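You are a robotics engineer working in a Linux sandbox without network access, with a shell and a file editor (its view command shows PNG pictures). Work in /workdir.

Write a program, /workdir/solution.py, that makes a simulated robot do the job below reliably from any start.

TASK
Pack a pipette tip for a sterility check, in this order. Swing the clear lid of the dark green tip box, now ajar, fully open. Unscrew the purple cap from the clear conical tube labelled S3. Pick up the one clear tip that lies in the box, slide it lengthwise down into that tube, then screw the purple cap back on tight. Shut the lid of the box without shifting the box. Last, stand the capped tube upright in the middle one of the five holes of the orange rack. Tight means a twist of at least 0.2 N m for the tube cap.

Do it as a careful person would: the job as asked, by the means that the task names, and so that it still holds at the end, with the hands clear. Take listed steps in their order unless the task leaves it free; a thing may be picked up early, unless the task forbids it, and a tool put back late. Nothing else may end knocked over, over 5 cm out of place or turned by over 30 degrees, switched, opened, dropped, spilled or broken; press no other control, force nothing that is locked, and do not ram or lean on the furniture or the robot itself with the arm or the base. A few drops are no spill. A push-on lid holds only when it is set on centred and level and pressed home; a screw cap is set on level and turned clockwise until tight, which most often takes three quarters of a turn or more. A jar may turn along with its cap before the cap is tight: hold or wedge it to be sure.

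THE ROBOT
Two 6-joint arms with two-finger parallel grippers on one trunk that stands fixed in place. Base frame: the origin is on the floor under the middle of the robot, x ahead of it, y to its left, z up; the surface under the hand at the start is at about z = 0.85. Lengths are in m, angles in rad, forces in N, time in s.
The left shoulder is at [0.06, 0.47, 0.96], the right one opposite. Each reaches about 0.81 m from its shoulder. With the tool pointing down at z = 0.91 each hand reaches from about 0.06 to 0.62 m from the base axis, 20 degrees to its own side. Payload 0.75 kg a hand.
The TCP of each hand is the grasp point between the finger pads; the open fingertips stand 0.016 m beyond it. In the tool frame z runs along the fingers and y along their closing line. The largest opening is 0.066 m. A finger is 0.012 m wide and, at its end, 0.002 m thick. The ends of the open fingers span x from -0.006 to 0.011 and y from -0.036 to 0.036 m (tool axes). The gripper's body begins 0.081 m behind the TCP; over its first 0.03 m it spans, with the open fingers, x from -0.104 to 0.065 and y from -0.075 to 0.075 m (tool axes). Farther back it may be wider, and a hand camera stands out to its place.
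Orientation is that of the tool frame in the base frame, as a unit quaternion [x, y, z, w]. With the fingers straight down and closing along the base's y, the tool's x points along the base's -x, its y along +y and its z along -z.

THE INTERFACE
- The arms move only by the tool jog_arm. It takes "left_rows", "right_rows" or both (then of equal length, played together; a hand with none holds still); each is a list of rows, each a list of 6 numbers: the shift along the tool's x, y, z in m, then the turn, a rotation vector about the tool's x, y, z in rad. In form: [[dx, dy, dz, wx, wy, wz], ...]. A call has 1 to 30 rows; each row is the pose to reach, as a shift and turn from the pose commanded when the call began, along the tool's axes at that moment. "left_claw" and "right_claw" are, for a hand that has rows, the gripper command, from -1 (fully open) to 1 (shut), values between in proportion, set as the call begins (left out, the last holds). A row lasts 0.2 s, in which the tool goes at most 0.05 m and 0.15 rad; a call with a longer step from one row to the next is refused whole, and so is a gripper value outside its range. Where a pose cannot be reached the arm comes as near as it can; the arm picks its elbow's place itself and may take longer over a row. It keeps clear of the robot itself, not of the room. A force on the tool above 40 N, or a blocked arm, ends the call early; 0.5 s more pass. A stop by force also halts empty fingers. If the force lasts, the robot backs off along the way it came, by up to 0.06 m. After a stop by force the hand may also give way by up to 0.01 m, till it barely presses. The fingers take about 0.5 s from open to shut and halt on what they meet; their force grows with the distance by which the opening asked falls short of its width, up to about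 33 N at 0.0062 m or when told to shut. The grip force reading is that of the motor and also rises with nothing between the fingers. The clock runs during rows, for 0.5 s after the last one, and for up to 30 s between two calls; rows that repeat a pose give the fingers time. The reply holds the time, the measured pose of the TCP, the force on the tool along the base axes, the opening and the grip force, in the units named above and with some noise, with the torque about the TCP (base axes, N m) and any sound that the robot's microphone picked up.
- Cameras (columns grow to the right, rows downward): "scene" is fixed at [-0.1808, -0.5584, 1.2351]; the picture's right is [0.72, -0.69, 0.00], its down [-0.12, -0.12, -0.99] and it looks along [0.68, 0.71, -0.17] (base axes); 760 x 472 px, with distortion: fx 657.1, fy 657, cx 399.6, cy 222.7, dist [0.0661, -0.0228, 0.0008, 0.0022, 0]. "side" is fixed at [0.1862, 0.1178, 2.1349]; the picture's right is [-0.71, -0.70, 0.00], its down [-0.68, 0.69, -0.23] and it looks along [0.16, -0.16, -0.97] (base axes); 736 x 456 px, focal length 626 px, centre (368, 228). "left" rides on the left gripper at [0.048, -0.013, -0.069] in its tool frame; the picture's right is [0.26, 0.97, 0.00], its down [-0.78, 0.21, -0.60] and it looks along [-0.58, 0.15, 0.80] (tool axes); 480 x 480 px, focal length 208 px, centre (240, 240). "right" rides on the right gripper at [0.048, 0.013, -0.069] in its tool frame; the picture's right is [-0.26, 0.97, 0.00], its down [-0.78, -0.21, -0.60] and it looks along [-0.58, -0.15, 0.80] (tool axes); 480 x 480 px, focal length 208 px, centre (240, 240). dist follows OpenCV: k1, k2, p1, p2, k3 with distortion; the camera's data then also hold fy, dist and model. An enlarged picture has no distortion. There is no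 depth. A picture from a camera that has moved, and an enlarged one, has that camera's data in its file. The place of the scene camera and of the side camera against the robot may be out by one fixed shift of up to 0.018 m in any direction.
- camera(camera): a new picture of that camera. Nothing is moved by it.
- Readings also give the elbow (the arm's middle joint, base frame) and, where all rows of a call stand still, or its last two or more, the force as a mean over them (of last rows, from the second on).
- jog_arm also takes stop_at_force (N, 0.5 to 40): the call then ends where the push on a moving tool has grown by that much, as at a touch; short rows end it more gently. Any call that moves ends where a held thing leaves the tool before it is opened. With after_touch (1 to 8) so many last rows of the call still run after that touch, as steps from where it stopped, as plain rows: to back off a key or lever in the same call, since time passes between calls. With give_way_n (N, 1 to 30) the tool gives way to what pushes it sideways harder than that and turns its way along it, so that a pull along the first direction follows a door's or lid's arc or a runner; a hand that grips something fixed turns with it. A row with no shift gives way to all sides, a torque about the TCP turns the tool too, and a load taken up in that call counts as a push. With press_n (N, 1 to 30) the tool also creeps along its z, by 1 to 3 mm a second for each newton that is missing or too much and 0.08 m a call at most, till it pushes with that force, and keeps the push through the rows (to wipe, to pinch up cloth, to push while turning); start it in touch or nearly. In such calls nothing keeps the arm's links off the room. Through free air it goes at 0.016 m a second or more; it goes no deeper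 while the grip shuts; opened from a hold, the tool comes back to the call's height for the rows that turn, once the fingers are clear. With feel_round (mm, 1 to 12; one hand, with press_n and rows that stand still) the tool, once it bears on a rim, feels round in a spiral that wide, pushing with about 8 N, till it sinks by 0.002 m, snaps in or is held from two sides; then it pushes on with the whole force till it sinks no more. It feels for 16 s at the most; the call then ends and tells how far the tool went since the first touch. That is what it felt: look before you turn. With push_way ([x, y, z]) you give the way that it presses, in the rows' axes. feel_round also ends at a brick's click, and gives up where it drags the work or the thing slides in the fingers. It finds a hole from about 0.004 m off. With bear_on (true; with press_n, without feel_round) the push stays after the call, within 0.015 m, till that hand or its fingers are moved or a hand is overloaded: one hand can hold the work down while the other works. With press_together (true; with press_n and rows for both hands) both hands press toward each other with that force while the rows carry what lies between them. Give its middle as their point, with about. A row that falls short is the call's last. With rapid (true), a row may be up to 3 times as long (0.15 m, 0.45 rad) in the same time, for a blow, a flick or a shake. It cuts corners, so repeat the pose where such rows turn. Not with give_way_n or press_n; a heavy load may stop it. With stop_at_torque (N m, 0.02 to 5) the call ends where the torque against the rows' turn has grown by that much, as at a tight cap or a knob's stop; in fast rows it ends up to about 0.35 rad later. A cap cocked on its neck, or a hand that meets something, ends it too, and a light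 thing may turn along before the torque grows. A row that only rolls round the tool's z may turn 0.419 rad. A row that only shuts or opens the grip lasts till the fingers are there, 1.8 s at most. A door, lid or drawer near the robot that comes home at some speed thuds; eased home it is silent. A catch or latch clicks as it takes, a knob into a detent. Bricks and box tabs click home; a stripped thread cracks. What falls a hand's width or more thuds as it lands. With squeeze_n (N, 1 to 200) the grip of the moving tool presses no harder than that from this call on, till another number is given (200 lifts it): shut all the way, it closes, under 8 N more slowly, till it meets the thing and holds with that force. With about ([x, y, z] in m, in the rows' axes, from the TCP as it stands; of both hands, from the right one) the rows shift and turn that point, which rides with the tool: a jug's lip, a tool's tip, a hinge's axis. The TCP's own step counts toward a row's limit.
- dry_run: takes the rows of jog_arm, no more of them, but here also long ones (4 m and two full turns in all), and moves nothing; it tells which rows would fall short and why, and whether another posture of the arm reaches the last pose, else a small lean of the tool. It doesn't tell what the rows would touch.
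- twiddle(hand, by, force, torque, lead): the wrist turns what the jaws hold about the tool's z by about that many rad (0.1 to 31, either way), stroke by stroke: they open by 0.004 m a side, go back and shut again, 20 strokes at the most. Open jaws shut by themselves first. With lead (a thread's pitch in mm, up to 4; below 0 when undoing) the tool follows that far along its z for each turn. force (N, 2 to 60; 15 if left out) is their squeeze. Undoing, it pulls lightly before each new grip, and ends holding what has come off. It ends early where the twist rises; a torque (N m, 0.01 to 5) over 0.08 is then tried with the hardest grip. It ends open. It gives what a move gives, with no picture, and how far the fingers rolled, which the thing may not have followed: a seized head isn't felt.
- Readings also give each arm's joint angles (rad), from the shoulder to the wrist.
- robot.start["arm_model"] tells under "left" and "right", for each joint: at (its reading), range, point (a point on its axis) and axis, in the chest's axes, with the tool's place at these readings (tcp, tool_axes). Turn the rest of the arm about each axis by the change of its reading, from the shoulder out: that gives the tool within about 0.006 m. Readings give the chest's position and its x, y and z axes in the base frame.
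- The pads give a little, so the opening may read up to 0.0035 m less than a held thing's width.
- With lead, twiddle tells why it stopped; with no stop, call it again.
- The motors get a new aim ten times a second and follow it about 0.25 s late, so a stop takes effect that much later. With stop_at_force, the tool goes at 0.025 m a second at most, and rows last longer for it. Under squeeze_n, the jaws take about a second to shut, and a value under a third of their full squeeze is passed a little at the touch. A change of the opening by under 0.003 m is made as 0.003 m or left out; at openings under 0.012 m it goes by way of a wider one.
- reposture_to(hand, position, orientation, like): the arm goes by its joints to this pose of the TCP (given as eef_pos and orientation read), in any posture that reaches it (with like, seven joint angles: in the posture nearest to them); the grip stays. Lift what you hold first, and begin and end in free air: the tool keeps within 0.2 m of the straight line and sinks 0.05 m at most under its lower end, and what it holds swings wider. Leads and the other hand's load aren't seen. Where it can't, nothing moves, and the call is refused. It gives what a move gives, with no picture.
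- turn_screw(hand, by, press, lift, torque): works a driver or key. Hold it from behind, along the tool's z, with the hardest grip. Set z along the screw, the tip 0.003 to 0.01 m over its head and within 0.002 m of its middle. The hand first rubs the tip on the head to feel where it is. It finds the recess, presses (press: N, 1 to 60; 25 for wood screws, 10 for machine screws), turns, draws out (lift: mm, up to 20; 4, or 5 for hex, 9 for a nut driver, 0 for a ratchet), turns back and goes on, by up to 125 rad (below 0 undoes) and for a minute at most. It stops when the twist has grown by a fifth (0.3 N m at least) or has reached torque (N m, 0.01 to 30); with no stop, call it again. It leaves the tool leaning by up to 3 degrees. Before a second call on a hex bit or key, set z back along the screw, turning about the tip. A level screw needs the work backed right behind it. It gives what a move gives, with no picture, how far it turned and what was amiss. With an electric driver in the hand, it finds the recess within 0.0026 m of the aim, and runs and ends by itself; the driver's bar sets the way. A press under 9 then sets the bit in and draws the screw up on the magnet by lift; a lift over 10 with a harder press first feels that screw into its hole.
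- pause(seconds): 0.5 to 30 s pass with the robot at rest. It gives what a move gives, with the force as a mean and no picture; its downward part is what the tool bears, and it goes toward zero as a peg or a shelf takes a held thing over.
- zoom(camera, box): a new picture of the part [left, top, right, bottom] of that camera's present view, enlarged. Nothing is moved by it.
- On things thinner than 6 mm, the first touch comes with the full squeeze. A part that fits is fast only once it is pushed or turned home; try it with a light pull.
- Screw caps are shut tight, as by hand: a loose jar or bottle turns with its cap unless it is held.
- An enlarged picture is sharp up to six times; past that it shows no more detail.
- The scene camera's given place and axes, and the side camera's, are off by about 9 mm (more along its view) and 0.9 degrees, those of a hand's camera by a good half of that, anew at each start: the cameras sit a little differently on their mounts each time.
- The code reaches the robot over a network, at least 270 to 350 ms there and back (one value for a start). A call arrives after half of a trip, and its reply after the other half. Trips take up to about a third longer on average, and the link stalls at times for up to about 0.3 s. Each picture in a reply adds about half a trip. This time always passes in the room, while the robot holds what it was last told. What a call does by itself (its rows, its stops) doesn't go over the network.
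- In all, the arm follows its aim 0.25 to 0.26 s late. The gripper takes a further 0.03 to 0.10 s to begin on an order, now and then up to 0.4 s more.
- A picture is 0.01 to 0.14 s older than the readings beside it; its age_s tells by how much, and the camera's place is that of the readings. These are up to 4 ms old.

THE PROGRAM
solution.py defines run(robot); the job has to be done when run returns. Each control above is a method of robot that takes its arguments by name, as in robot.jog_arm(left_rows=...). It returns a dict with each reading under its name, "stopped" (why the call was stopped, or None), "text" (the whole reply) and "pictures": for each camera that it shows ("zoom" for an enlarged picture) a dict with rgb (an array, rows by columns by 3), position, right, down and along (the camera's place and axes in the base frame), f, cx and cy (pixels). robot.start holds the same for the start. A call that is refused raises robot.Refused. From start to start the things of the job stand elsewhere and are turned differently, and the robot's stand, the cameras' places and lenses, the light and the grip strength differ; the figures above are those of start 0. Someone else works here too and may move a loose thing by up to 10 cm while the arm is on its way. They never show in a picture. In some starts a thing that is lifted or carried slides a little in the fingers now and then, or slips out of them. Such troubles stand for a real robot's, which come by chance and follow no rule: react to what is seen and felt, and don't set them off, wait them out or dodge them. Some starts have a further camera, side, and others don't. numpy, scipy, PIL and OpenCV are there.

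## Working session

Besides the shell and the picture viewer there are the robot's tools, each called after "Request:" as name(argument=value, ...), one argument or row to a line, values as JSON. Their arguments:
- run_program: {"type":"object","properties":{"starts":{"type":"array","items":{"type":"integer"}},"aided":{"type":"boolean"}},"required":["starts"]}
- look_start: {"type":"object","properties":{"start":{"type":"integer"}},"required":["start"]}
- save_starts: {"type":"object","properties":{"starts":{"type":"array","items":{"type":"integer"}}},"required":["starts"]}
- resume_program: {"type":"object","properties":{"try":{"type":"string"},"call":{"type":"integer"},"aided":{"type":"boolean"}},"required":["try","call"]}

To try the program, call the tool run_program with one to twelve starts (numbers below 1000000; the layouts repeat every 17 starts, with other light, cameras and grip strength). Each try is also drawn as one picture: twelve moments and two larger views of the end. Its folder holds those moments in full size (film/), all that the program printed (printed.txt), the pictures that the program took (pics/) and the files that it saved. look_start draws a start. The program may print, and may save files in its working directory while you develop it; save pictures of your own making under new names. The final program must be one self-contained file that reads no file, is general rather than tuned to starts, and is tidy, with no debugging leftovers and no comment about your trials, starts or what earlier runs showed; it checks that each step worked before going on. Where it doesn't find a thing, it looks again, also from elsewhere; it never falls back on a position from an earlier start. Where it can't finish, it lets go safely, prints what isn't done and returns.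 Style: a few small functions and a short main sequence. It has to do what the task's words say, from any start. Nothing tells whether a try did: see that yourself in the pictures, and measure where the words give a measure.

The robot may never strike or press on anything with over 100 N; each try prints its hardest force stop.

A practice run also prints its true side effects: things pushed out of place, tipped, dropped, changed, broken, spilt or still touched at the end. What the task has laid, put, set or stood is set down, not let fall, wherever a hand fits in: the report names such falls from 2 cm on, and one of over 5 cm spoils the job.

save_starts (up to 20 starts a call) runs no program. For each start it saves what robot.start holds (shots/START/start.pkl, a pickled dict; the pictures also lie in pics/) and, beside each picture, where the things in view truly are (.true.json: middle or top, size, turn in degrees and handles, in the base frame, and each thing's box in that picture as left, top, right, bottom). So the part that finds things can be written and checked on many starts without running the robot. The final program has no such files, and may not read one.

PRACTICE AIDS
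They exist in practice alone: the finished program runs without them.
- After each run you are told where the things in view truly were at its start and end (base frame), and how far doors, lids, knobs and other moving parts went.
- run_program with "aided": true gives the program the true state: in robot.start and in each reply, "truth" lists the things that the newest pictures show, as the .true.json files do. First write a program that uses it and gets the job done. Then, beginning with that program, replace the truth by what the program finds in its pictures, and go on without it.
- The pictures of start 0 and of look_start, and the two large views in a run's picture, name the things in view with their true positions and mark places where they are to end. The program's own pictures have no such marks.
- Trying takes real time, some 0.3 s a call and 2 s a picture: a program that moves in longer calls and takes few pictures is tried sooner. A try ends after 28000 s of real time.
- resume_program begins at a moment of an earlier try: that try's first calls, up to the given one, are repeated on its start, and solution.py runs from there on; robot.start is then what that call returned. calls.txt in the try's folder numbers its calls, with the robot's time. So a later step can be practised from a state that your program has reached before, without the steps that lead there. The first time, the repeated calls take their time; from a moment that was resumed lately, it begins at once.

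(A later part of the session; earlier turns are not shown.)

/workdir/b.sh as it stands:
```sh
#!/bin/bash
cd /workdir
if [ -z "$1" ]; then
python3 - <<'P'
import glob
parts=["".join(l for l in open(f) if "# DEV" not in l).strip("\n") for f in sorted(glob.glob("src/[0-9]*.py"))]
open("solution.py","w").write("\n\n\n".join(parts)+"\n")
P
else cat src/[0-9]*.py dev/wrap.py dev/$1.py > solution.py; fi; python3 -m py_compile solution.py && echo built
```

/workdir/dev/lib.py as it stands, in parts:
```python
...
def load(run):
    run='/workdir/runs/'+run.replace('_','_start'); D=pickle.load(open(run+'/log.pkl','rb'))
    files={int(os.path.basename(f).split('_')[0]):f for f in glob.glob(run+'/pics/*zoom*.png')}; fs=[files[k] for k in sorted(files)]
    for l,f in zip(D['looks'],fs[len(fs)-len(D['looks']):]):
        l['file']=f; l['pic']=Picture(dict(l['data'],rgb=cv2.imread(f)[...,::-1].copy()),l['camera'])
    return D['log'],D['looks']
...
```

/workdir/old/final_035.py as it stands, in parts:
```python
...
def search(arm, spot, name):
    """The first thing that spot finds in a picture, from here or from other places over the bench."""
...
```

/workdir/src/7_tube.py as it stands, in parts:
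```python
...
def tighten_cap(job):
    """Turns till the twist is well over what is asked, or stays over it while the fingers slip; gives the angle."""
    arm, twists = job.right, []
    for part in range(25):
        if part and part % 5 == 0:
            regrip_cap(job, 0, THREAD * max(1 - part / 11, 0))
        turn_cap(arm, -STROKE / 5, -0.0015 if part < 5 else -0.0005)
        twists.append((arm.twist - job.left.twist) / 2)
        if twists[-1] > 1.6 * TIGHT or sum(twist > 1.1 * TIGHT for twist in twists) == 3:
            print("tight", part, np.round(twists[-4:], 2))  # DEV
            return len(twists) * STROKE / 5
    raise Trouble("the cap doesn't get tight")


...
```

Request:
resume_program(
  try="035_start265396",
  call=252,
)

```text
start 265396: the program ran to its end; ended at 491 s after 23 calls; force stops 0; side effects: sample is still touched; sample/cap is still touched; picture: runs/036_start265396/film.png
truly, at the start (base frame, m): tip box lid middle [0.437, -0.15, 0.972], turned to 29.8 degrees (shut 0.0, open 115.0); sample tube middle [0.327, -0.05, 0.906], turned -64.0 degrees; fresh pipette tip middle [0.399, -0.194, 0.943], turned 8.0 degrees; tube rack hole 3 top [0.463, 0.11, 0.854], turned -90.0 degrees; tube cap middle [0.327, -0.05, 0.96], turned -64.0 degrees; tip box middle [0.42, -0.15, 0.895], turned -90.0 degrees; pipette plunger middle [0.59, -0.45, 1.096], slid to -0.0 (shut 0.0, open 0.014); dispensing stand middle [0.41, 0.725, 0.98], turned -90.0 degrees; sample pot cap middle [0.569, -0.096, 0.901], turned -90.0 degrees; hand pipette middle [0.59, -0.45, 0.985], turned -90.0 degrees; sample pot middle [0.569, -0.096, 0.877], turned -90.0 degrees
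truly, at the end (base frame, m): tip box lid middle [0.514, -0.149, 0.963], turned to 115.0 degrees (shut 0.0, open 115.0); sample tube middle [0.293, -0.052, 0.908], turned -67.0 degrees; fresh pipette tip middle [0.291, -0.055, 0.901], turned 39.0 degrees; tube rack hole 3 top [0.463, 0.11, 0.854], turned -90.0 degrees; tube cap middle [0.292, -0.052, 0.962], turned 110.0 degrees; tip box middle [0.422, -0.149, 0.895], turned -90.0 degrees; tube rack middle [0.463, 0.11, 0.877], turned -90.0 degrees; sample pot cap middle [0.569, -0.096, 0.901], turned -90.0 degrees; sample pot middle [0.569, -0.096, 0.877], turned -90.0 degrees; glass vial middle [0.62, -0.011, 0.943], turned -77.0 degrees; glass vial middle [0.62, 0.005, 0.943], turned -64.0 degrees; glass vial middle [0.62, 0.021, 0.943], turned -101.0 degrees; glass vial middle [0.62, 0.037, 0.943], turned -88.0 degrees; glass vial middle [0.62, 0.054, 0.943], turned -75.0 degrees; glass vial middle [0.62, 0.07, 0.943], turned -62.0 degrees; glass vial middle [0.62, 0.086, 0.943], turned -99.0 degrees
truly, parts that move: tip box lid turns from 0 (shut) to 115 (open) degrees: 29.8 at the start, 29.8 to 115 on the way, 115 at the end; pipette plunger slides from 0 (shut) to 14 (open) mm: -0 at the start, -0 to -0 on the way, -0 at the end; tip drawer slides from 0 (shut) to 380 (open) mm: 0 at the start, 0 to 0 on the way, 0 at the end
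at the end of tightening 0.46 -0.2 0.0336 0.0264
pause 0.44 -0.21
0 right -0.06 left 0.01 wrist 0.482
1 right -0.39 left 0.22 wrist 0.463
2 right -0.34 left 0.17 wrist 0.415
3 right -0.27 left 0.15 wrist 0.375
4 right -0.27 left 0.16 wrist 0.333
5 right -0.22 left 0.13 wrist 0.295
6 right -0.2 left 0.12 wrist 0.244
7 right -0.14 left 0.08 wrist 0.202
8 right -0.06 left 0.01 wrist 0.168
9 right -0.05 left 0.03 wrist 0.12
10 right -0.08 left 0.05 wrist 0.084
11 right -0.04 left -0.03 wrist 0.044
12 right -0.07 left 0.02 wrist 0.003
13 right -0.07 left 0.07 wrist -0.035
14 right -0.1 left 0.06 wrist -0.075
15 right -0.06 left -0.01 wrist -0.117
16 right -0.06 left 0.05 wrist -0.159
17 right -0.05 left 0.04 wrist -0.199
18 right -0.05 left 0.02 wrist -0.237
19 right -0.11 left 0.1 wrist -0.276
20 right -0.08 left 0.09 wrist -0.316
21 right -0.09 left 0.04 wrist -0.358
```

```bash
cd /workdir && ./b.sh && cmp solution.py old/final_035.py && echo restored; ls runs | tail -2; cat runs/036_start265396/printed.txt
```

```text
built
restored
035_start965111
036_start265396
at the end of tightening 0.46 -0.2 0.0336 0.0264
pause 0.44 -0.21
0 right -0.06 left 0.01 wrist 0.482
1 right -0.39 left 0.22 wrist 0.463
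2 right -0.34 left 0.17 wrist 0.415
3 right -0.27 left 0.15 wrist 0.375
4 right -0.27 left 0.16 wrist 0.333
5 right -0.22 left 0.13 wrist 0.295
6 right -0.2 left 0.12 wrist 0.244
7 right -0.14 left 0.08 wrist 0.202
8 right -0.06 left 0.01 wrist 0.168
9 right -0.05 left 0.03 wrist 0.12
10 right -0.08 left 0.05 wrist 0.084
11 right -0.04 left -0.03 wrist 0.044
12 right -0.07 left 0.02 wrist 0.003
13 right -0.07 left 0.07 wrist -0.035
14 right -0.1 left 0.06 wrist -0.075
15 right -0.06 left -0.01 wrist -0.117
16 right -0.06 left 0.05 wrist -0.159
17 right -0.05 left 0.04 wrist -0.199
18 right -0.05 left 0.02 wrist -0.237
19 right -0.11 left 0.1 wrist -0.276
20 right -0.08 left 0.09 wrist -0.316
21 right -0.09 left 0.04 wrist -0.358
```

```bash
cd /workdir && python - <<'P'
import pickle,numpy as np,glob
res=[]
for f in sorted(glob.glob('runs/02[2-8]*/log.pkl')):
    try: L=pickle.load(open(f,'rb'))['log']
    except Exception as e: print(f,e); continue
    out=[]
    for n,name,k,r in L:
        if name=='jog_arm' and 'right_rows' in k:
            w=k['right_rows'][-1][5]
            if 0.5<w<0.62 and 0.03<r['right_opening']<0.037 and r['left_opening']<0.03:
                out.append((r['right_torque'][2],-r['left_torque'][2],r['right_gripper_force'],r['left_gripper_force'],r.get('heard')))
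    if len(out)>=8:
        res.append((f,out))
print(len(res))
a=np.array([[max(o[0] for o in out),max(o[1] for o in out),max((o[0]+o[1])/2 for o in out),out[-1][2],out[-1][3]] for f,out in res])
print('percentiles right,left,avg,grip r,grip l'); print(np.percentile(a,[0,5,25,50,75,100],axis=0).round(2))
for i in np.argsort(a[:,2])[:10].tolist()+np.argsort(a[:,2])[-4:].tolist():
    print(res[i][0][5:-8],len(res[i][1]),[(o[0],o[1]) for o in res[i][1][-4:]],a[i,3:])
print({str(o[4]) for f,out in res for o in out})
P
grep -il "crack" runs/*/printed.txt | head
```

```text
46
percentiles right,left,avg,grip r,grip l
[[ 0.28  0.15  0.26 28.4  26.  ]
 [ 0.3   0.18  0.26 29.62 27.25]
 [ 0.34  0.22  0.28 31.95 30.  ]
 [ 0.4   0.3   0.34 32.65 32.35]
 [ 0.45  0.38  0.41 33.   33.  ]
 [ 0.56  0.48  0.52 33.5  33.6 ]]
023_start417 11 [(0.1, -0.08), (0.05, 0.04), (0.05, 0.04), (0.36, 0.15)] [32.4 33.6]
025_start445 11 [(0.06, 0.04), (0.05, 0.03), (0.06, 0.03), (0.3, 0.21)] [33.  30.6]
025_start440 11 [(0.1, 0.01), (0.1, 0.08), (0.1, 0.08), (0.34, 0.18)] [32.8 33.1]
025_start441 11 [(0.06, -0.0), (0.1, 0.02), (0.06, -0.01), (0.35, 0.18)] [32.4 31.7]
025_start447 11 [(0.03, 0.04), (0.0, 0.05), (0.04, -0.03), (0.32, 0.21)] [32.6 29.3]
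023_start201 11 [(0.05, 0.02), (0.07, 0.02), (0.07, -0.05), (0.28, 0.25)] [29.7 30. ]
025_start443 12 [(0.08, 0.02), (0.08, -0.09), (0.14, 0.03), (0.34, 0.2)] [32.4 31.7]
023_start421 11 [(0.08, 0.02), (0.08, -0.02), (0.05, -0.07), (0.31, 0.23)] [33.  27.2]
023_start415 11 [(0.02, 0.04), (0.04, 0.03), (0.04, -0.0), (0.34, 0.2)] [32.5 32.5]
025_start473 11 [(0.09, -0.08), (0.06, -0.05), (0.04, -0.0), (0.32, 0.22)] [33.  29.2]
027_start479 12 [(0.05, 0.13), (0.09, 0.07), (0.28, 0.24), (0.51, 0.41)] [32.6 33.4]
027_start474 12 [(0.12, -0.08), (-0.07, -0.03), (0.35, 0.19), (0.53, 0.4)] [32.1 32.6]
027_start477 13 [(-0.07, 0.02), (0.35, 0.17), (0.37, 0.26), (0.55, 0.38)] [31.8 27.4]
027_start476 12 [(0.06, 0.02), (0.11, -0.02), (0.31, 0.19), (0.56, 0.48)] [33.1 33. ]
{'None'}
```

```bash
cd /workdir && sed -i 's/twists\[-1\] > 1.6 \* TIGHT/twists[-1] > 2 * TIGHT/' src/7_tube.py && grep -n "TIGHT" src/*.py; cat runs/030_start643983/printed.txt; ls runs/030_start643983/pics | grep png | tail -18 | tr '\n' ' '; echo; tail -75 runs/030_start643983/calls.txt | tr '\n' ';'; python - <<'P'
import glob,cv2,numpy as np
fs=sorted(glob.glob('/workdir/runs/030_start643983/pics/*zoom*.png'))[-15:]
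t=[]
for f in fs:
    im=cv2.resize(cv2.imread(f),(300,300)); cv2.putText(im,f.split('/')[-1][:7],(3,18),0,0.6,(0,255,255),2); t.append(im)
cv2.imwrite('/workdir/v/r643983.png',np.vstack([np.hstack(t[i:i+5]) for i in (0,5,10)]))
P
```

```text
src/1_head.py:30:TIGHT = 0.2  # N m
src/7_tube.py:296:        if twists[-1] > 2 * TIGHT or sum(twist > 1.1 * TIGHT for twist in twists) == 3:
stand_tube_in_rack: the cap isn't where it was
260_zoom.png 292_zoom.png 310_zoom.png 336_zoom.png 350_zoom.png 356_zoom.png 357_zoom.png 361_zoom.png 362_zoom.png 363_zoom.png 371_zoom.png 372_zoom.png 376_zoom.png 387_zoom.png 391_zoom.png 396_zoom.png 400_zoom.png 401_zoom.png 
277 522.7 s jog_arm;278 529.4 s jog_arm;279 531.6 s jog_arm;280 533.7 s jog_arm;281 536.3 s jog_arm;282 537.6 s reposture_to;283 540.2 s reposture_to;284 541.2 s jog_arm;285 544.3 s jog_arm;286 546.6 s reposture_to;287 547.7 s jog_arm;288 548.0 s zoom;289 551.3 s jog_arm;290 553.1 s reposture_to;291 554.2 s jog_arm;292 556.0 s jog_arm;293 558.1 s jog_arm;294 565.0 s jog_arm;295 566.4 s jog_arm;296 568.7 s jog_arm;297 571.2 s jog_arm;298 572.4 s reposture_to;299 574.6 s reposture_to;300 575.6 s jog_arm;301 576.0 s zoom;302 578.4 s reposture_to;303 579.5 s jog_arm;304 581.4 s reposture_to;305 582.5 s jog_arm;306 582.8 s zoom;307 583.4 s zoom;308 586.4 s reposture_to;309 587.5 s reposture_to;310 588.6 s jog_arm;311 588.9 s zoom;312 589.5 s zoom;313 590.1 s zoom;314 591.4 s reposture_to;315 592.4 s jog_arm;316 594.9 s jog_arm;317 597.0 s reposture_to;318 598.0 s jog_arm;319 600.0 s reposture_to;320 601.0 s jog_arm;321 601.4 s zoom;322 601.9 s zoom;323 604.9 s reposture_to;324 606.0 s reposture_to;325 607.1 s jog_arm;326 607.4 s zoom;327 609.9 s jog_arm;328 611.9 s jog_arm;329 614.0 s jog_arm;330 616.3 s jog_arm;331 618.2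 s jog_arm;332 623.2 s jog_arm;333 625.9 s jog_arm;334 631.4 s jog_arm;335 633.5 s jog_arm;336 633.9 s zoom;337 636.7 s jog_arm;338 640.2 s jog_arm;339 642.5 s jog_arm;340 642.8 s zoom;341 645.1 s jog_arm;342 647.6 s jog_arm;343 649.9 s jog_arm;344 650.2 s zoom;345 651.5 s reposture_to;346 653.0 s reposture_to;347 654.2 s jog_arm;348 654.6 s zoom;349 655.1 s zoom;350 658.8 s reposture_to;351 659.8 s jog_arm;
```

View /workdir/v/r643983.png

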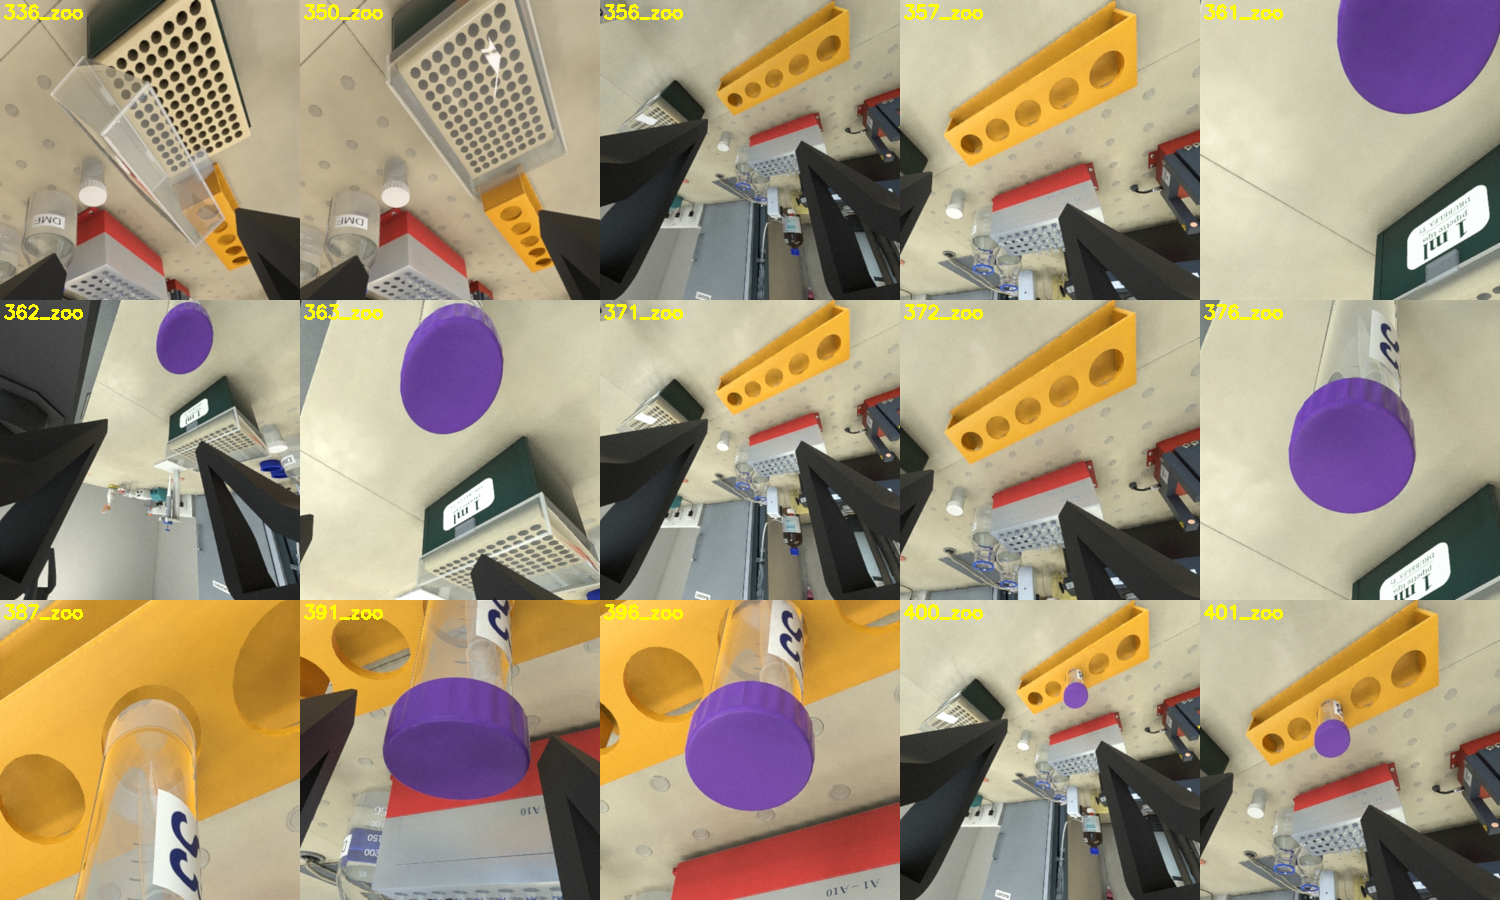

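```bash
cd /workdir && cat runs/031_start643983/printed.txt | head; ls runs/030_start643983/film; sed -n 236,277p runs/030_start643983/calls.txt | tr '\n' ';'; python - <<'P'
import glob,cv2,numpy as np
fs=sorted(glob.glob('/workdir/runs/030_start643983/film/*.png'))
print([cv2.imread(f).shape for f in fs][:2])
t=[]
for f in fs[:12]:
    im=cv2.imread(f); h,w=im.shape[:2]
    im=cv2.resize(im[h//2:, w//4:w*7//8],(480,240)); cv2.putText(im,f.split('/')[-1][:14],(3,18),0,0.6,(0,255,255),2); t.append(im)
cv2.imwrite('/workdir/v/f643983.png',np.vstack([np.hstack(t[i:i+3]) for i in (0,3,6,9)]))
P
```

```text
box again [ 0.  -0.  -0.1]
=66 =86 =104 =159 swing 0.0 =203 poke [ 0.5  2.1 -1.4] shift [ 1.8 -5.8] poke [-0.1 -0.  -4.6] tight 13 [0.22 0.24 0.32 0.36]
=258 =266 =308 rack [0.85 0.11] [190.5 207.5   1.6]
depth 0 [ 0.7 -0.3 -8.2]
rack [0.82 0.13] [-0.6  1.4  0.6]
=343 00_0s.png
01_25s.png
02_59s.png
03_87s.png
04_118s.png
05_149s.png
06_214s.png
07_269s.png
08_332s.png
09_416s.png
10_581s.png
11_660s.png
236 435.1 s jog_arm;237 437.4 s jog_arm;238 444.2 s jog_arm;239 446.7 s jog_arm;240 448.9 s jog_arm;241 451.4 s jog_arm;242 453.9 s jog_arm;243 456.3 s jog_arm;244 458.9 s jog_arm;245 461.3 s jog_arm;246 463.6 s jog_arm;247 463.9 s zoom;248 466.2 s jog_arm;249 468.6 s jog_arm;250 470.9 s jog_arm;251 472.1 s reposture_to;252 475.1 s reposture_to;253 476.2 s jog_arm;254 477.8 s jog_arm;255 480.9 s jog_arm;256 483.2 s jog_arm;257 485.4 s jog_arm;258 486.9 s reposture_to;259 491.3 s reposture_to;260 492.4 s jog_arm;261 494.1 s reposture_to;262 495.1 s jog_arm;263 495.5 s zoom;264 498.6 s jog_arm;265 501.2 s reposture_to;266 502.4 s reposture_to;267 503.4 s jog_arm;268 505.6 s jog_arm;269 507.2 s jog_arm;270 510.1 s jog_arm;271 512.2 s jog_arm;272 514.4 s reposture_to;273 515.5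 s reposture_to;274 516.6 s jog_arm;275 518.2 s jog_arm;276 519.9 s jog_arm;277 522.7 s jog_arm;[(400, 640, 3), (400, 640, 3)]
```

View /workdir/v/f643983.png

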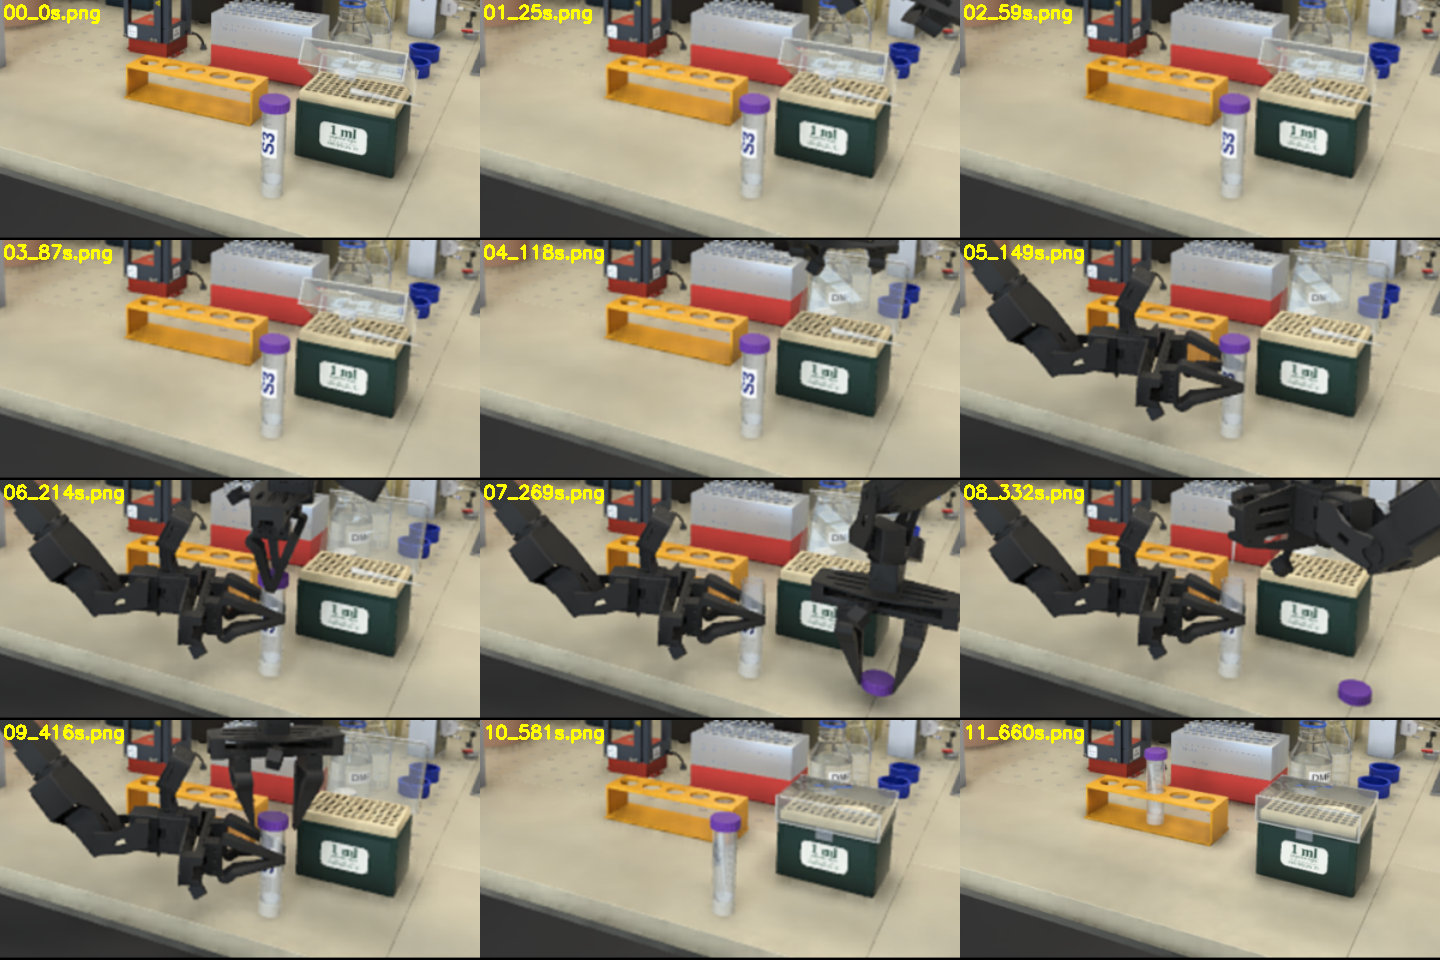

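```bash
cd /workdir && cat > solution.py <<'P'
def run(robot):
    r = robot.start
    print(r["left_eef_pos"], r["left_opening"], r["left_ft_force"])
    robot.pause(seconds=0.5)
P
```

```text
(no output)
```

Request:
resume_program(
  try="030_start643983",
  call=260,
)

```text
start 643983: the program ran to its end; ended at 494 s after 1 calls; force stops 0; side effects: none; picture: runs/037_start643983/film.png
truly, at the start (base frame, m): tip box lid middle [0.437, -0.15, 0.972], turned to 29.8 degrees (shut 0.0, open 115.0); sample tube middle [0.274, -0.096, 0.906], turned 167.0 degrees; fresh pipette tip middle [0.399, -0.194, 0.943], turned 8.0 degrees; tube rack hole 3 top [0.463, 0.11, 0.854], turned -90.0 degrees; tube cap middle [0.274, -0.096, 0.96], turned 167.0 degrees; tip box middle [0.42, -0.15, 0.895], turned -90.0 degrees; pipette plunger middle [0.59, -0.45, 1.096], slid to -0.0 (shut 0.0, open 0.014); hand pipette middle [0.59, -0.45, 0.985], turned -90.0 degrees; dispensing stand middle [0.41, 0.725, 0.98], turned -90.0 degrees; sample pot cap middle [0.569, -0.096, 0.901], turned -90.0 degrees; pipette stand middle [0.59, -0.45, 0.959], turned -90.0 degrees; sample pot middle [0.569, -0.096, 0.877], turned -90.0 degrees
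truly, at the end (base frame, m): tip box lid middle [0.515, -0.151, 0.964], turned to 114.2 degrees (shut 0.0, open 115.0); sample tube middle [0.262, -0.062, 0.906], turned 63.0 degrees; fresh pipette tip middle [0.263, -0.06, 0.9], turned -77.0 degrees; tube rack hole 3 top [0.463, 0.11, 0.854], turned -90.0 degrees; pipette plunger middle [0.59, -0.45, 1.096], slid to -0.0 (shut 0.0, open 0.014); hand pipette middle [0.59, -0.45, 0.985], turned -90.0 degrees; tube cap middle [0.262, -0.062, 0.96], turned 174.0 degrees; tip box middle [0.423, -0.151, 0.895], turned -90.0 degrees; pipette stand middle [0.59, -0.45, 0.959], turned -90.0 degrees
truly, parts that move: tip box lid turns from 0 (shut) to 115 (open) degrees: 29.8 at the start, 29.8 to 114.2 on the way, 114.2 at the end; pipette plunger slides from 0 (shut) to 14 (open) mm: -0 at the start, -0 to -0 on the way, -0 at the end; tip drawer slides from 0 (shut) to 380 (open) mm: 0 at the start, 0 to 0 on the way, 0 at the end
[0.2543, 0.3983, 1.1611] 0.0657 [-6.2, 0.8, -8.7]
```

```bash
cd /workdir && cp old/final_035.py solution.py; ls runs | tail -1
```

```text
037_start643983
```

```bash
cd /workdir && cat > solution.py <<'P'
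def run(robot):
    r = robot.start
    print(r["left_eef_pos"], r["left_orientation"], r["left_opening"], r["left_gripper_force"], r["left_ft_force"], r["text"][-300:])
    robot.zoom(camera="left", box=[0, 0, 480, 480])
    robot.zoom(camera="scene", box=[330, 270, 530, 470])
    r = robot.pause(seconds=0.5)
    print(r["left_opening"])
P
```

```text
(no output)
```

Request:
resume_program(
  try="030_start643983",
  call=255,
)

```text
start 643983: the program ran to its end; ended at 484 s after 3 calls; force stops 0; side effects: none; picture: runs/038_start643983/film.png
truly, at the start (base frame, m): tip box lid middle [0.437, -0.15, 0.972], turned to 29.8 degrees (shut 0.0, open 115.0); sample tube middle [0.274, -0.096, 0.906], turned 167.0 degrees; fresh pipette tip middle [0.399, -0.194, 0.943], turned 8.0 degrees; tube rack hole 3 top [0.463, 0.11, 0.854], turned -90.0 degrees; tube cap middle [0.274, -0.096, 0.96], turned 167.0 degrees; tip box middle [0.42, -0.15, 0.895], turned -90.0 degrees; pipette plunger middle [0.59, -0.45, 1.096], slid to -0.0 (shut 0.0, open 0.014); hand pipette middle [0.59, -0.45, 0.985], turned -90.0 degrees; dispensing stand middle [0.41, 0.725, 0.98], turned -90.0 degrees; sample pot cap middle [0.569, -0.096, 0.901], turned -90.0 degrees; pipette stand middle [0.59, -0.45, 0.959], turned -90.0 degrees; sample pot middle [0.569, -0.096, 0.877], turned -90.0 degrees
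truly, at the end (base frame, m): tip box lid middle [0.515, -0.151, 0.964], turned to 114.2 degrees (shut 0.0, open 115.0); sample tube middle [0.262, -0.062, 0.906], turned 63.0 degrees; fresh pipette tip middle [0.263, -0.06, 0.9], turned -77.0 degrees; tube rack hole 3 top [0.463, 0.11, 0.854], turned -90.0 degrees; tube cap middle [0.262, -0.062, 0.96], turned 174.0 degrees; tip box middle [0.423, -0.151, 0.895], turned -90.0 degrees; tube rack middle [0.463, 0.11, 0.877], turned -90.0 degrees; sample pot cap middle [0.569, -0.096, 0.901], turned -90.0 degrees; sample pot middle [0.569, -0.096, 0.877], turned -90.0 degrees; pipette plunger middle [0.59, -0.45, 1.096], slid to -0.0 (shut 0.0, open 0.014); glass vial middle [0.62, -0.011, 0.943], turned -77.0 degrees; glass vial middle [0.62, 0.005, 0.943], turned -64.0 degrees; glass vial middle [0.62, 0.037, 0.943], turned -88.0 degrees; hand pipette middle [0.59, -0.45, 0.985], turned -90.0 degrees; glass vial middle [0.62, 0.053, 0.943], turned -75.0 degrees; glass vial middle [0.62, 0.07, 0.943], turned -62.0 degrees
truly, parts that move: tip box lid turns from 0 (shut) to 115 (open) degrees: 29.8 at the start, 29.8 to 114.2 on the way, 114.2 at the end; pipette plunger slides from 0 (shut) to 14 (open) mm: -0 at the start, -0 to -0 on the way, -0 at the end; tip drawer slides from 0 (shut) to 380 (open) mm: 0 at the start, 0 to 0 on the way, 0 at the end
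[0.2738, -0.0903, 0.9274] [0.411, 0.597, -0.387, 0.57] 0.0386 0.1 [-1.6, 0.9, -1.2] right_gripper_force: 0.1
right_joint angles: [0.34, -0.435, 0.0, 1.649, -0.023, 1.981, 0.045]
right_elbow: [-0.008, -0.4938, 1.257]
left joints allow a turn about the tool's z of: [2.967, -2.967]
chest position: [0.0001, 0.0001, 0.9599]
chest axes: [[1.0, 0.0, 0.0], [0.0, 1.0, 0.0], [0.0, 0.0, 1.0]]
0.0386
```

```bash
cd /workdir && cp old/final_035.py solution.py; d=$(ls -d runs/* | tail -1); ls $d/pics | tail; python - <<P
import glob,cv2,numpy as np
fs=sorted(glob.glob('$d/pics/*zoom*.png'))[-2:]
cv2.imwrite('/workdir/v/rel.png',np.hstack([cv2.resize(cv2.imread(f),(640,640)) for f in fs]))
P
```

```text
299_zoom.json
299_zoom.png
300_zoom.json
300_zoom.png
```

View /workdir/v/rel.png

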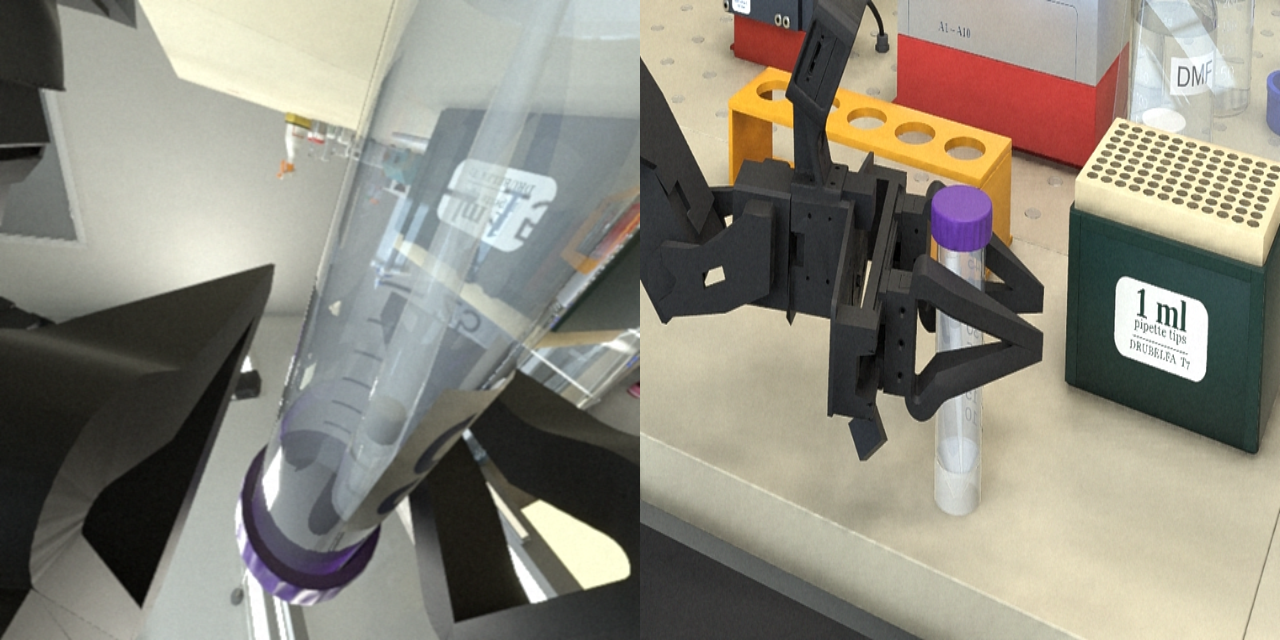

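```bash
cd /workdir && cat > solution.py <<'P'
def run(robot):
    r = robot.start
    print(r["left_eef_pos"], r["left_opening"], r["left_ft_force"], r["left_torque"])
    print(r["right_eef_pos"], r["right_opening"], r["right_ft_force"], r["right_torque"])
    robot.zoom(camera="left", box=[0, 0, 480, 480])
    robot.zoom(camera="scene", box=[330, 270, 530, 470])
    r = robot.pause(seconds=0.5)
    print(r["left_opening"])
P
```

```text
(no output)
```

Request:
resume_program(
  try="030_start643983",
  call=245,
)

```text
start 643983: the program ran to its end; ended at 464 s after 3 calls; force stops 0; side effects: sample is still touched; sample/cap is still touched; picture: runs/039_start643983/film.png
truly, at the start (base frame, m): tip box lid middle [0.437, -0.15, 0.972], turned to 29.8 degrees (shut 0.0, open 115.0); sample tube middle [0.274, -0.096, 0.906], turned 167.0 degrees; fresh pipette tip middle [0.399, -0.194, 0.943], turned 8.0 degrees; tube rack hole 3 top [0.463, 0.11, 0.854], turned -90.0 degrees; tube cap middle [0.274, -0.096, 0.96], turned 167.0 degrees; tip box middle [0.42, -0.15, 0.895], turned -90.0 degrees; pipette plunger middle [0.59, -0.45, 1.096], slid to -0.0 (shut 0.0, open 0.014); hand pipette middle [0.59, -0.45, 0.985], turned -90.0 degrees; dispensing stand middle [0.41, 0.725, 0.98], turned -90.0 degrees; sample pot cap middle [0.569, -0.096, 0.901], turned -90.0 degrees; pipette stand middle [0.59, -0.45, 0.959], turned -90.0 degrees; sample pot middle [0.569, -0.096, 0.877], turned -90.0 degrees
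truly, at the end (base frame, m): tip box lid middle [0.515, -0.151, 0.964], turned to 114.2 degrees (shut 0.0, open 115.0); sample tube middle [0.262, -0.073, 0.908], turned 61.0 degrees; fresh pipette tip middle [0.26, -0.078, 0.901], turned -77.0 degrees; tube rack hole 3 top [0.463, 0.11, 0.854], turned -90.0 degrees; tube cap middle [0.262, -0.081, 0.962], turned 172.0 degrees; tip box middle [0.423, -0.151, 0.895], turned -90.0 degrees; tube rack middle [0.463, 0.11, 0.877], turned -90.0 degrees; sample pot cap middle [0.569, -0.096, 0.901], turned -90.0 degrees; sample pot middle [0.569, -0.096, 0.877], turned -90.0 degrees; glass bottle middle [0.664, -0.077, 0.921], turned -86.0 degrees; vial rack middle [0.651, 0.065, 0.93], turned -90.0 degrees; tip drawer middle [0.425, -0.45, 0.716], slid to 0.0 (shut 0.0, open 0.38)
truly, parts that move: tip box lid turns from 0 (shut) to 115 (open) degrees: 29.8 at the start, 29.8 to 114.2 on the way, 114.2 at the end; pipette plunger slides from 0 (shut) to 14 (open) mm: -0 at the start, -0 to -0 on the way, -0 at the end; tip drawer slides from 0 (shut) to 380 (open) mm: 0 at the start, 0 to 0 on the way, 0 at the end
[0.2721, -0.0924, 0.9255] 0.0208 [-0.4, -3.7, -0.6] [-0.18, -0.46, -0.39]
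[0.2698, -0.0921, 0.974] 0.034 [-4.2, -1.3, 0.0] [0.56, 0.29, 0.51]
0.0208
```

```bash
cd /workdir && cp old/final_035.py solution.py; d=$(ls -d runs/* | tail -1); python - <<P
import glob,cv2,numpy as np
fs=sorted(glob.glob('$d/pics/*zoom*.png'))[-2:]+['runs/030_start643983/pics/292_zoom.png']
cv2.imwrite('/workdir/v/rel.png',np.hstack([cv2.resize(cv2.imread(f),(480,480)) for f in fs]))
P
```

```text
(no output)
```

View /workdir/v/rel.png

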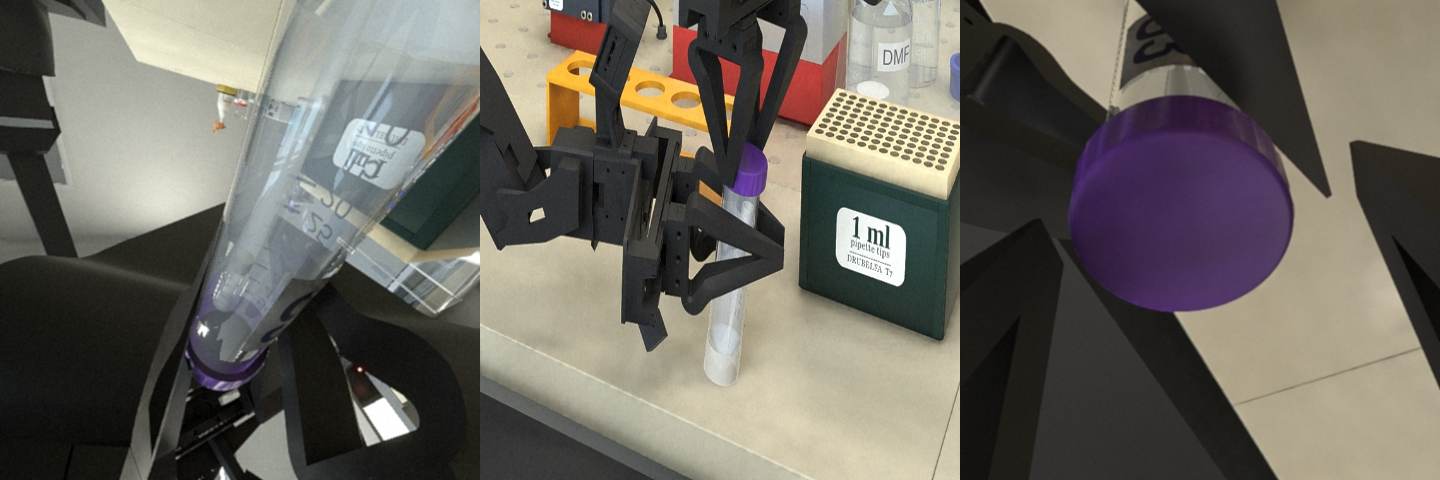

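```bash
cd /workdir && python - <<'P'
import pickle,numpy as np,glob
rows=[]
for f in sorted(glob.glob('runs/0[23]*/log.pkl')):
    try: D=pickle.load(open(f,'rb'))
    except Exception as e: continue
    L,K=D['log'],D['looks']
    tw=[]
    for n,name,k,r in L:
        if name=='jog_arm' and 'right_rows' in k:
            w=k['right_rows'][-1][5]
            if 0.5<w<0.62 and 0.03<r['right_opening']<0.037 and r['left_opening']<0.03:
                tw.append(((r['right_torque'][2]-r['left_torque'][2])/2,r['left_opening']))
    if len(tw)<8: continue
    idx=[i for i,k in enumerate(K) if 'sight_cap' in k['tag'] and 'take_cap' in k['tag'] and ('put_tube_in_rack' in k['tag'] or 'move_tube' in k['tag']) and k['n']>240]
    if not idx or idx[0]+1>=len(K): continue
    i=idx[0]
    before=K[i]['job']['cap']; 
    nxt=K[i+1]
    if 'put_tube_in_rack' not in K[i]['tag']: continue
    after=nxt['job']['cap']
    u=before[:2]-np.array([0.06,0.47]); u/=np.linalg.norm(u)
    d=(after-before)[:2]*1000
    t=np.array(tw)[:,0]
    rows.append((f[5:-8],int((t>0.17).sum()),t.max(),d@u,d@np.array([-u[1],u[0]]),tw[-1][1]))
for n in sorted({r[1] for r in rows}):
    a=np.array([r[2:] for r in rows if r[1]==n])
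    print(n,'parts under load:',len(a),'tries; twist',a[:,0].min().round(2),a[:,0].max().round(2),'| outward mm',np.sort(a[:,1]).round(0),'| across',abs(a[:,2]).max().round(1),'| opening',a[:,3].min())
P
```

```text
1 parts under load: 19 tries; twist 0.26 0.36 | outward mm [-258. -255. -193. -165.   -2.   -2.   -2.   -2.   -2.   -2.   -2.   -2.
   -2.   -1.   -1.   -1.   -1.   -0.    0.] | across 149.7 | opening 0.024
2 parts under load: 19 tries; twist 0.28 0.52 | outward mm [-178.   -6.   -5.   -5.   -4.   -4.   -4.   -3.   -3.   -3.   -2.   -2.
   -2.   -1.    0.    0.    0.   17.   38.] | across 91.5 | opening 0.0234
3 parts under load: 9 tries; twist 0.33 0.46 | outward mm [-150.  -17.  -15.  -13.  -12.  -12.    0.    0.   49.] | across 58.9 | opening 0.0217
4 parts under load: 1 tries; twist 0.36 0.36 | outward mm [-22.] | across 3.7 | opening 0.0218
```

```bash
cd /workdir && sed -i 's/twists\[-1\] > 2 \* TIGHT/twists[-1] > 1.6 * TIGHT/' src/7_tube.py && ./b.sh && cmp solution.py old/final_035.py && cmp solution.py runs/035_start265396/solution.py && echo "same as batch 035"; python - <<'P'
import random,glob,re
used={int(re.search(r'start(\d+)',d).group(1)) for d in glob.glob('runs/*start*')}
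random.seed(40)
out={}
while len(out)<17:
    n=random.randrange(1000,1000000)
    if n not in used: out.setdefault(n%17,n)
print([out[k] for k in (10,11,12,13,16,6,14,1,5,3,15,2)])
P
```

```text
built
same as batch 035
[669045, 217356, 673416, 366312, 550425, 697839, 31022, 481883, 773420, 52465, 239103, 608636]
```

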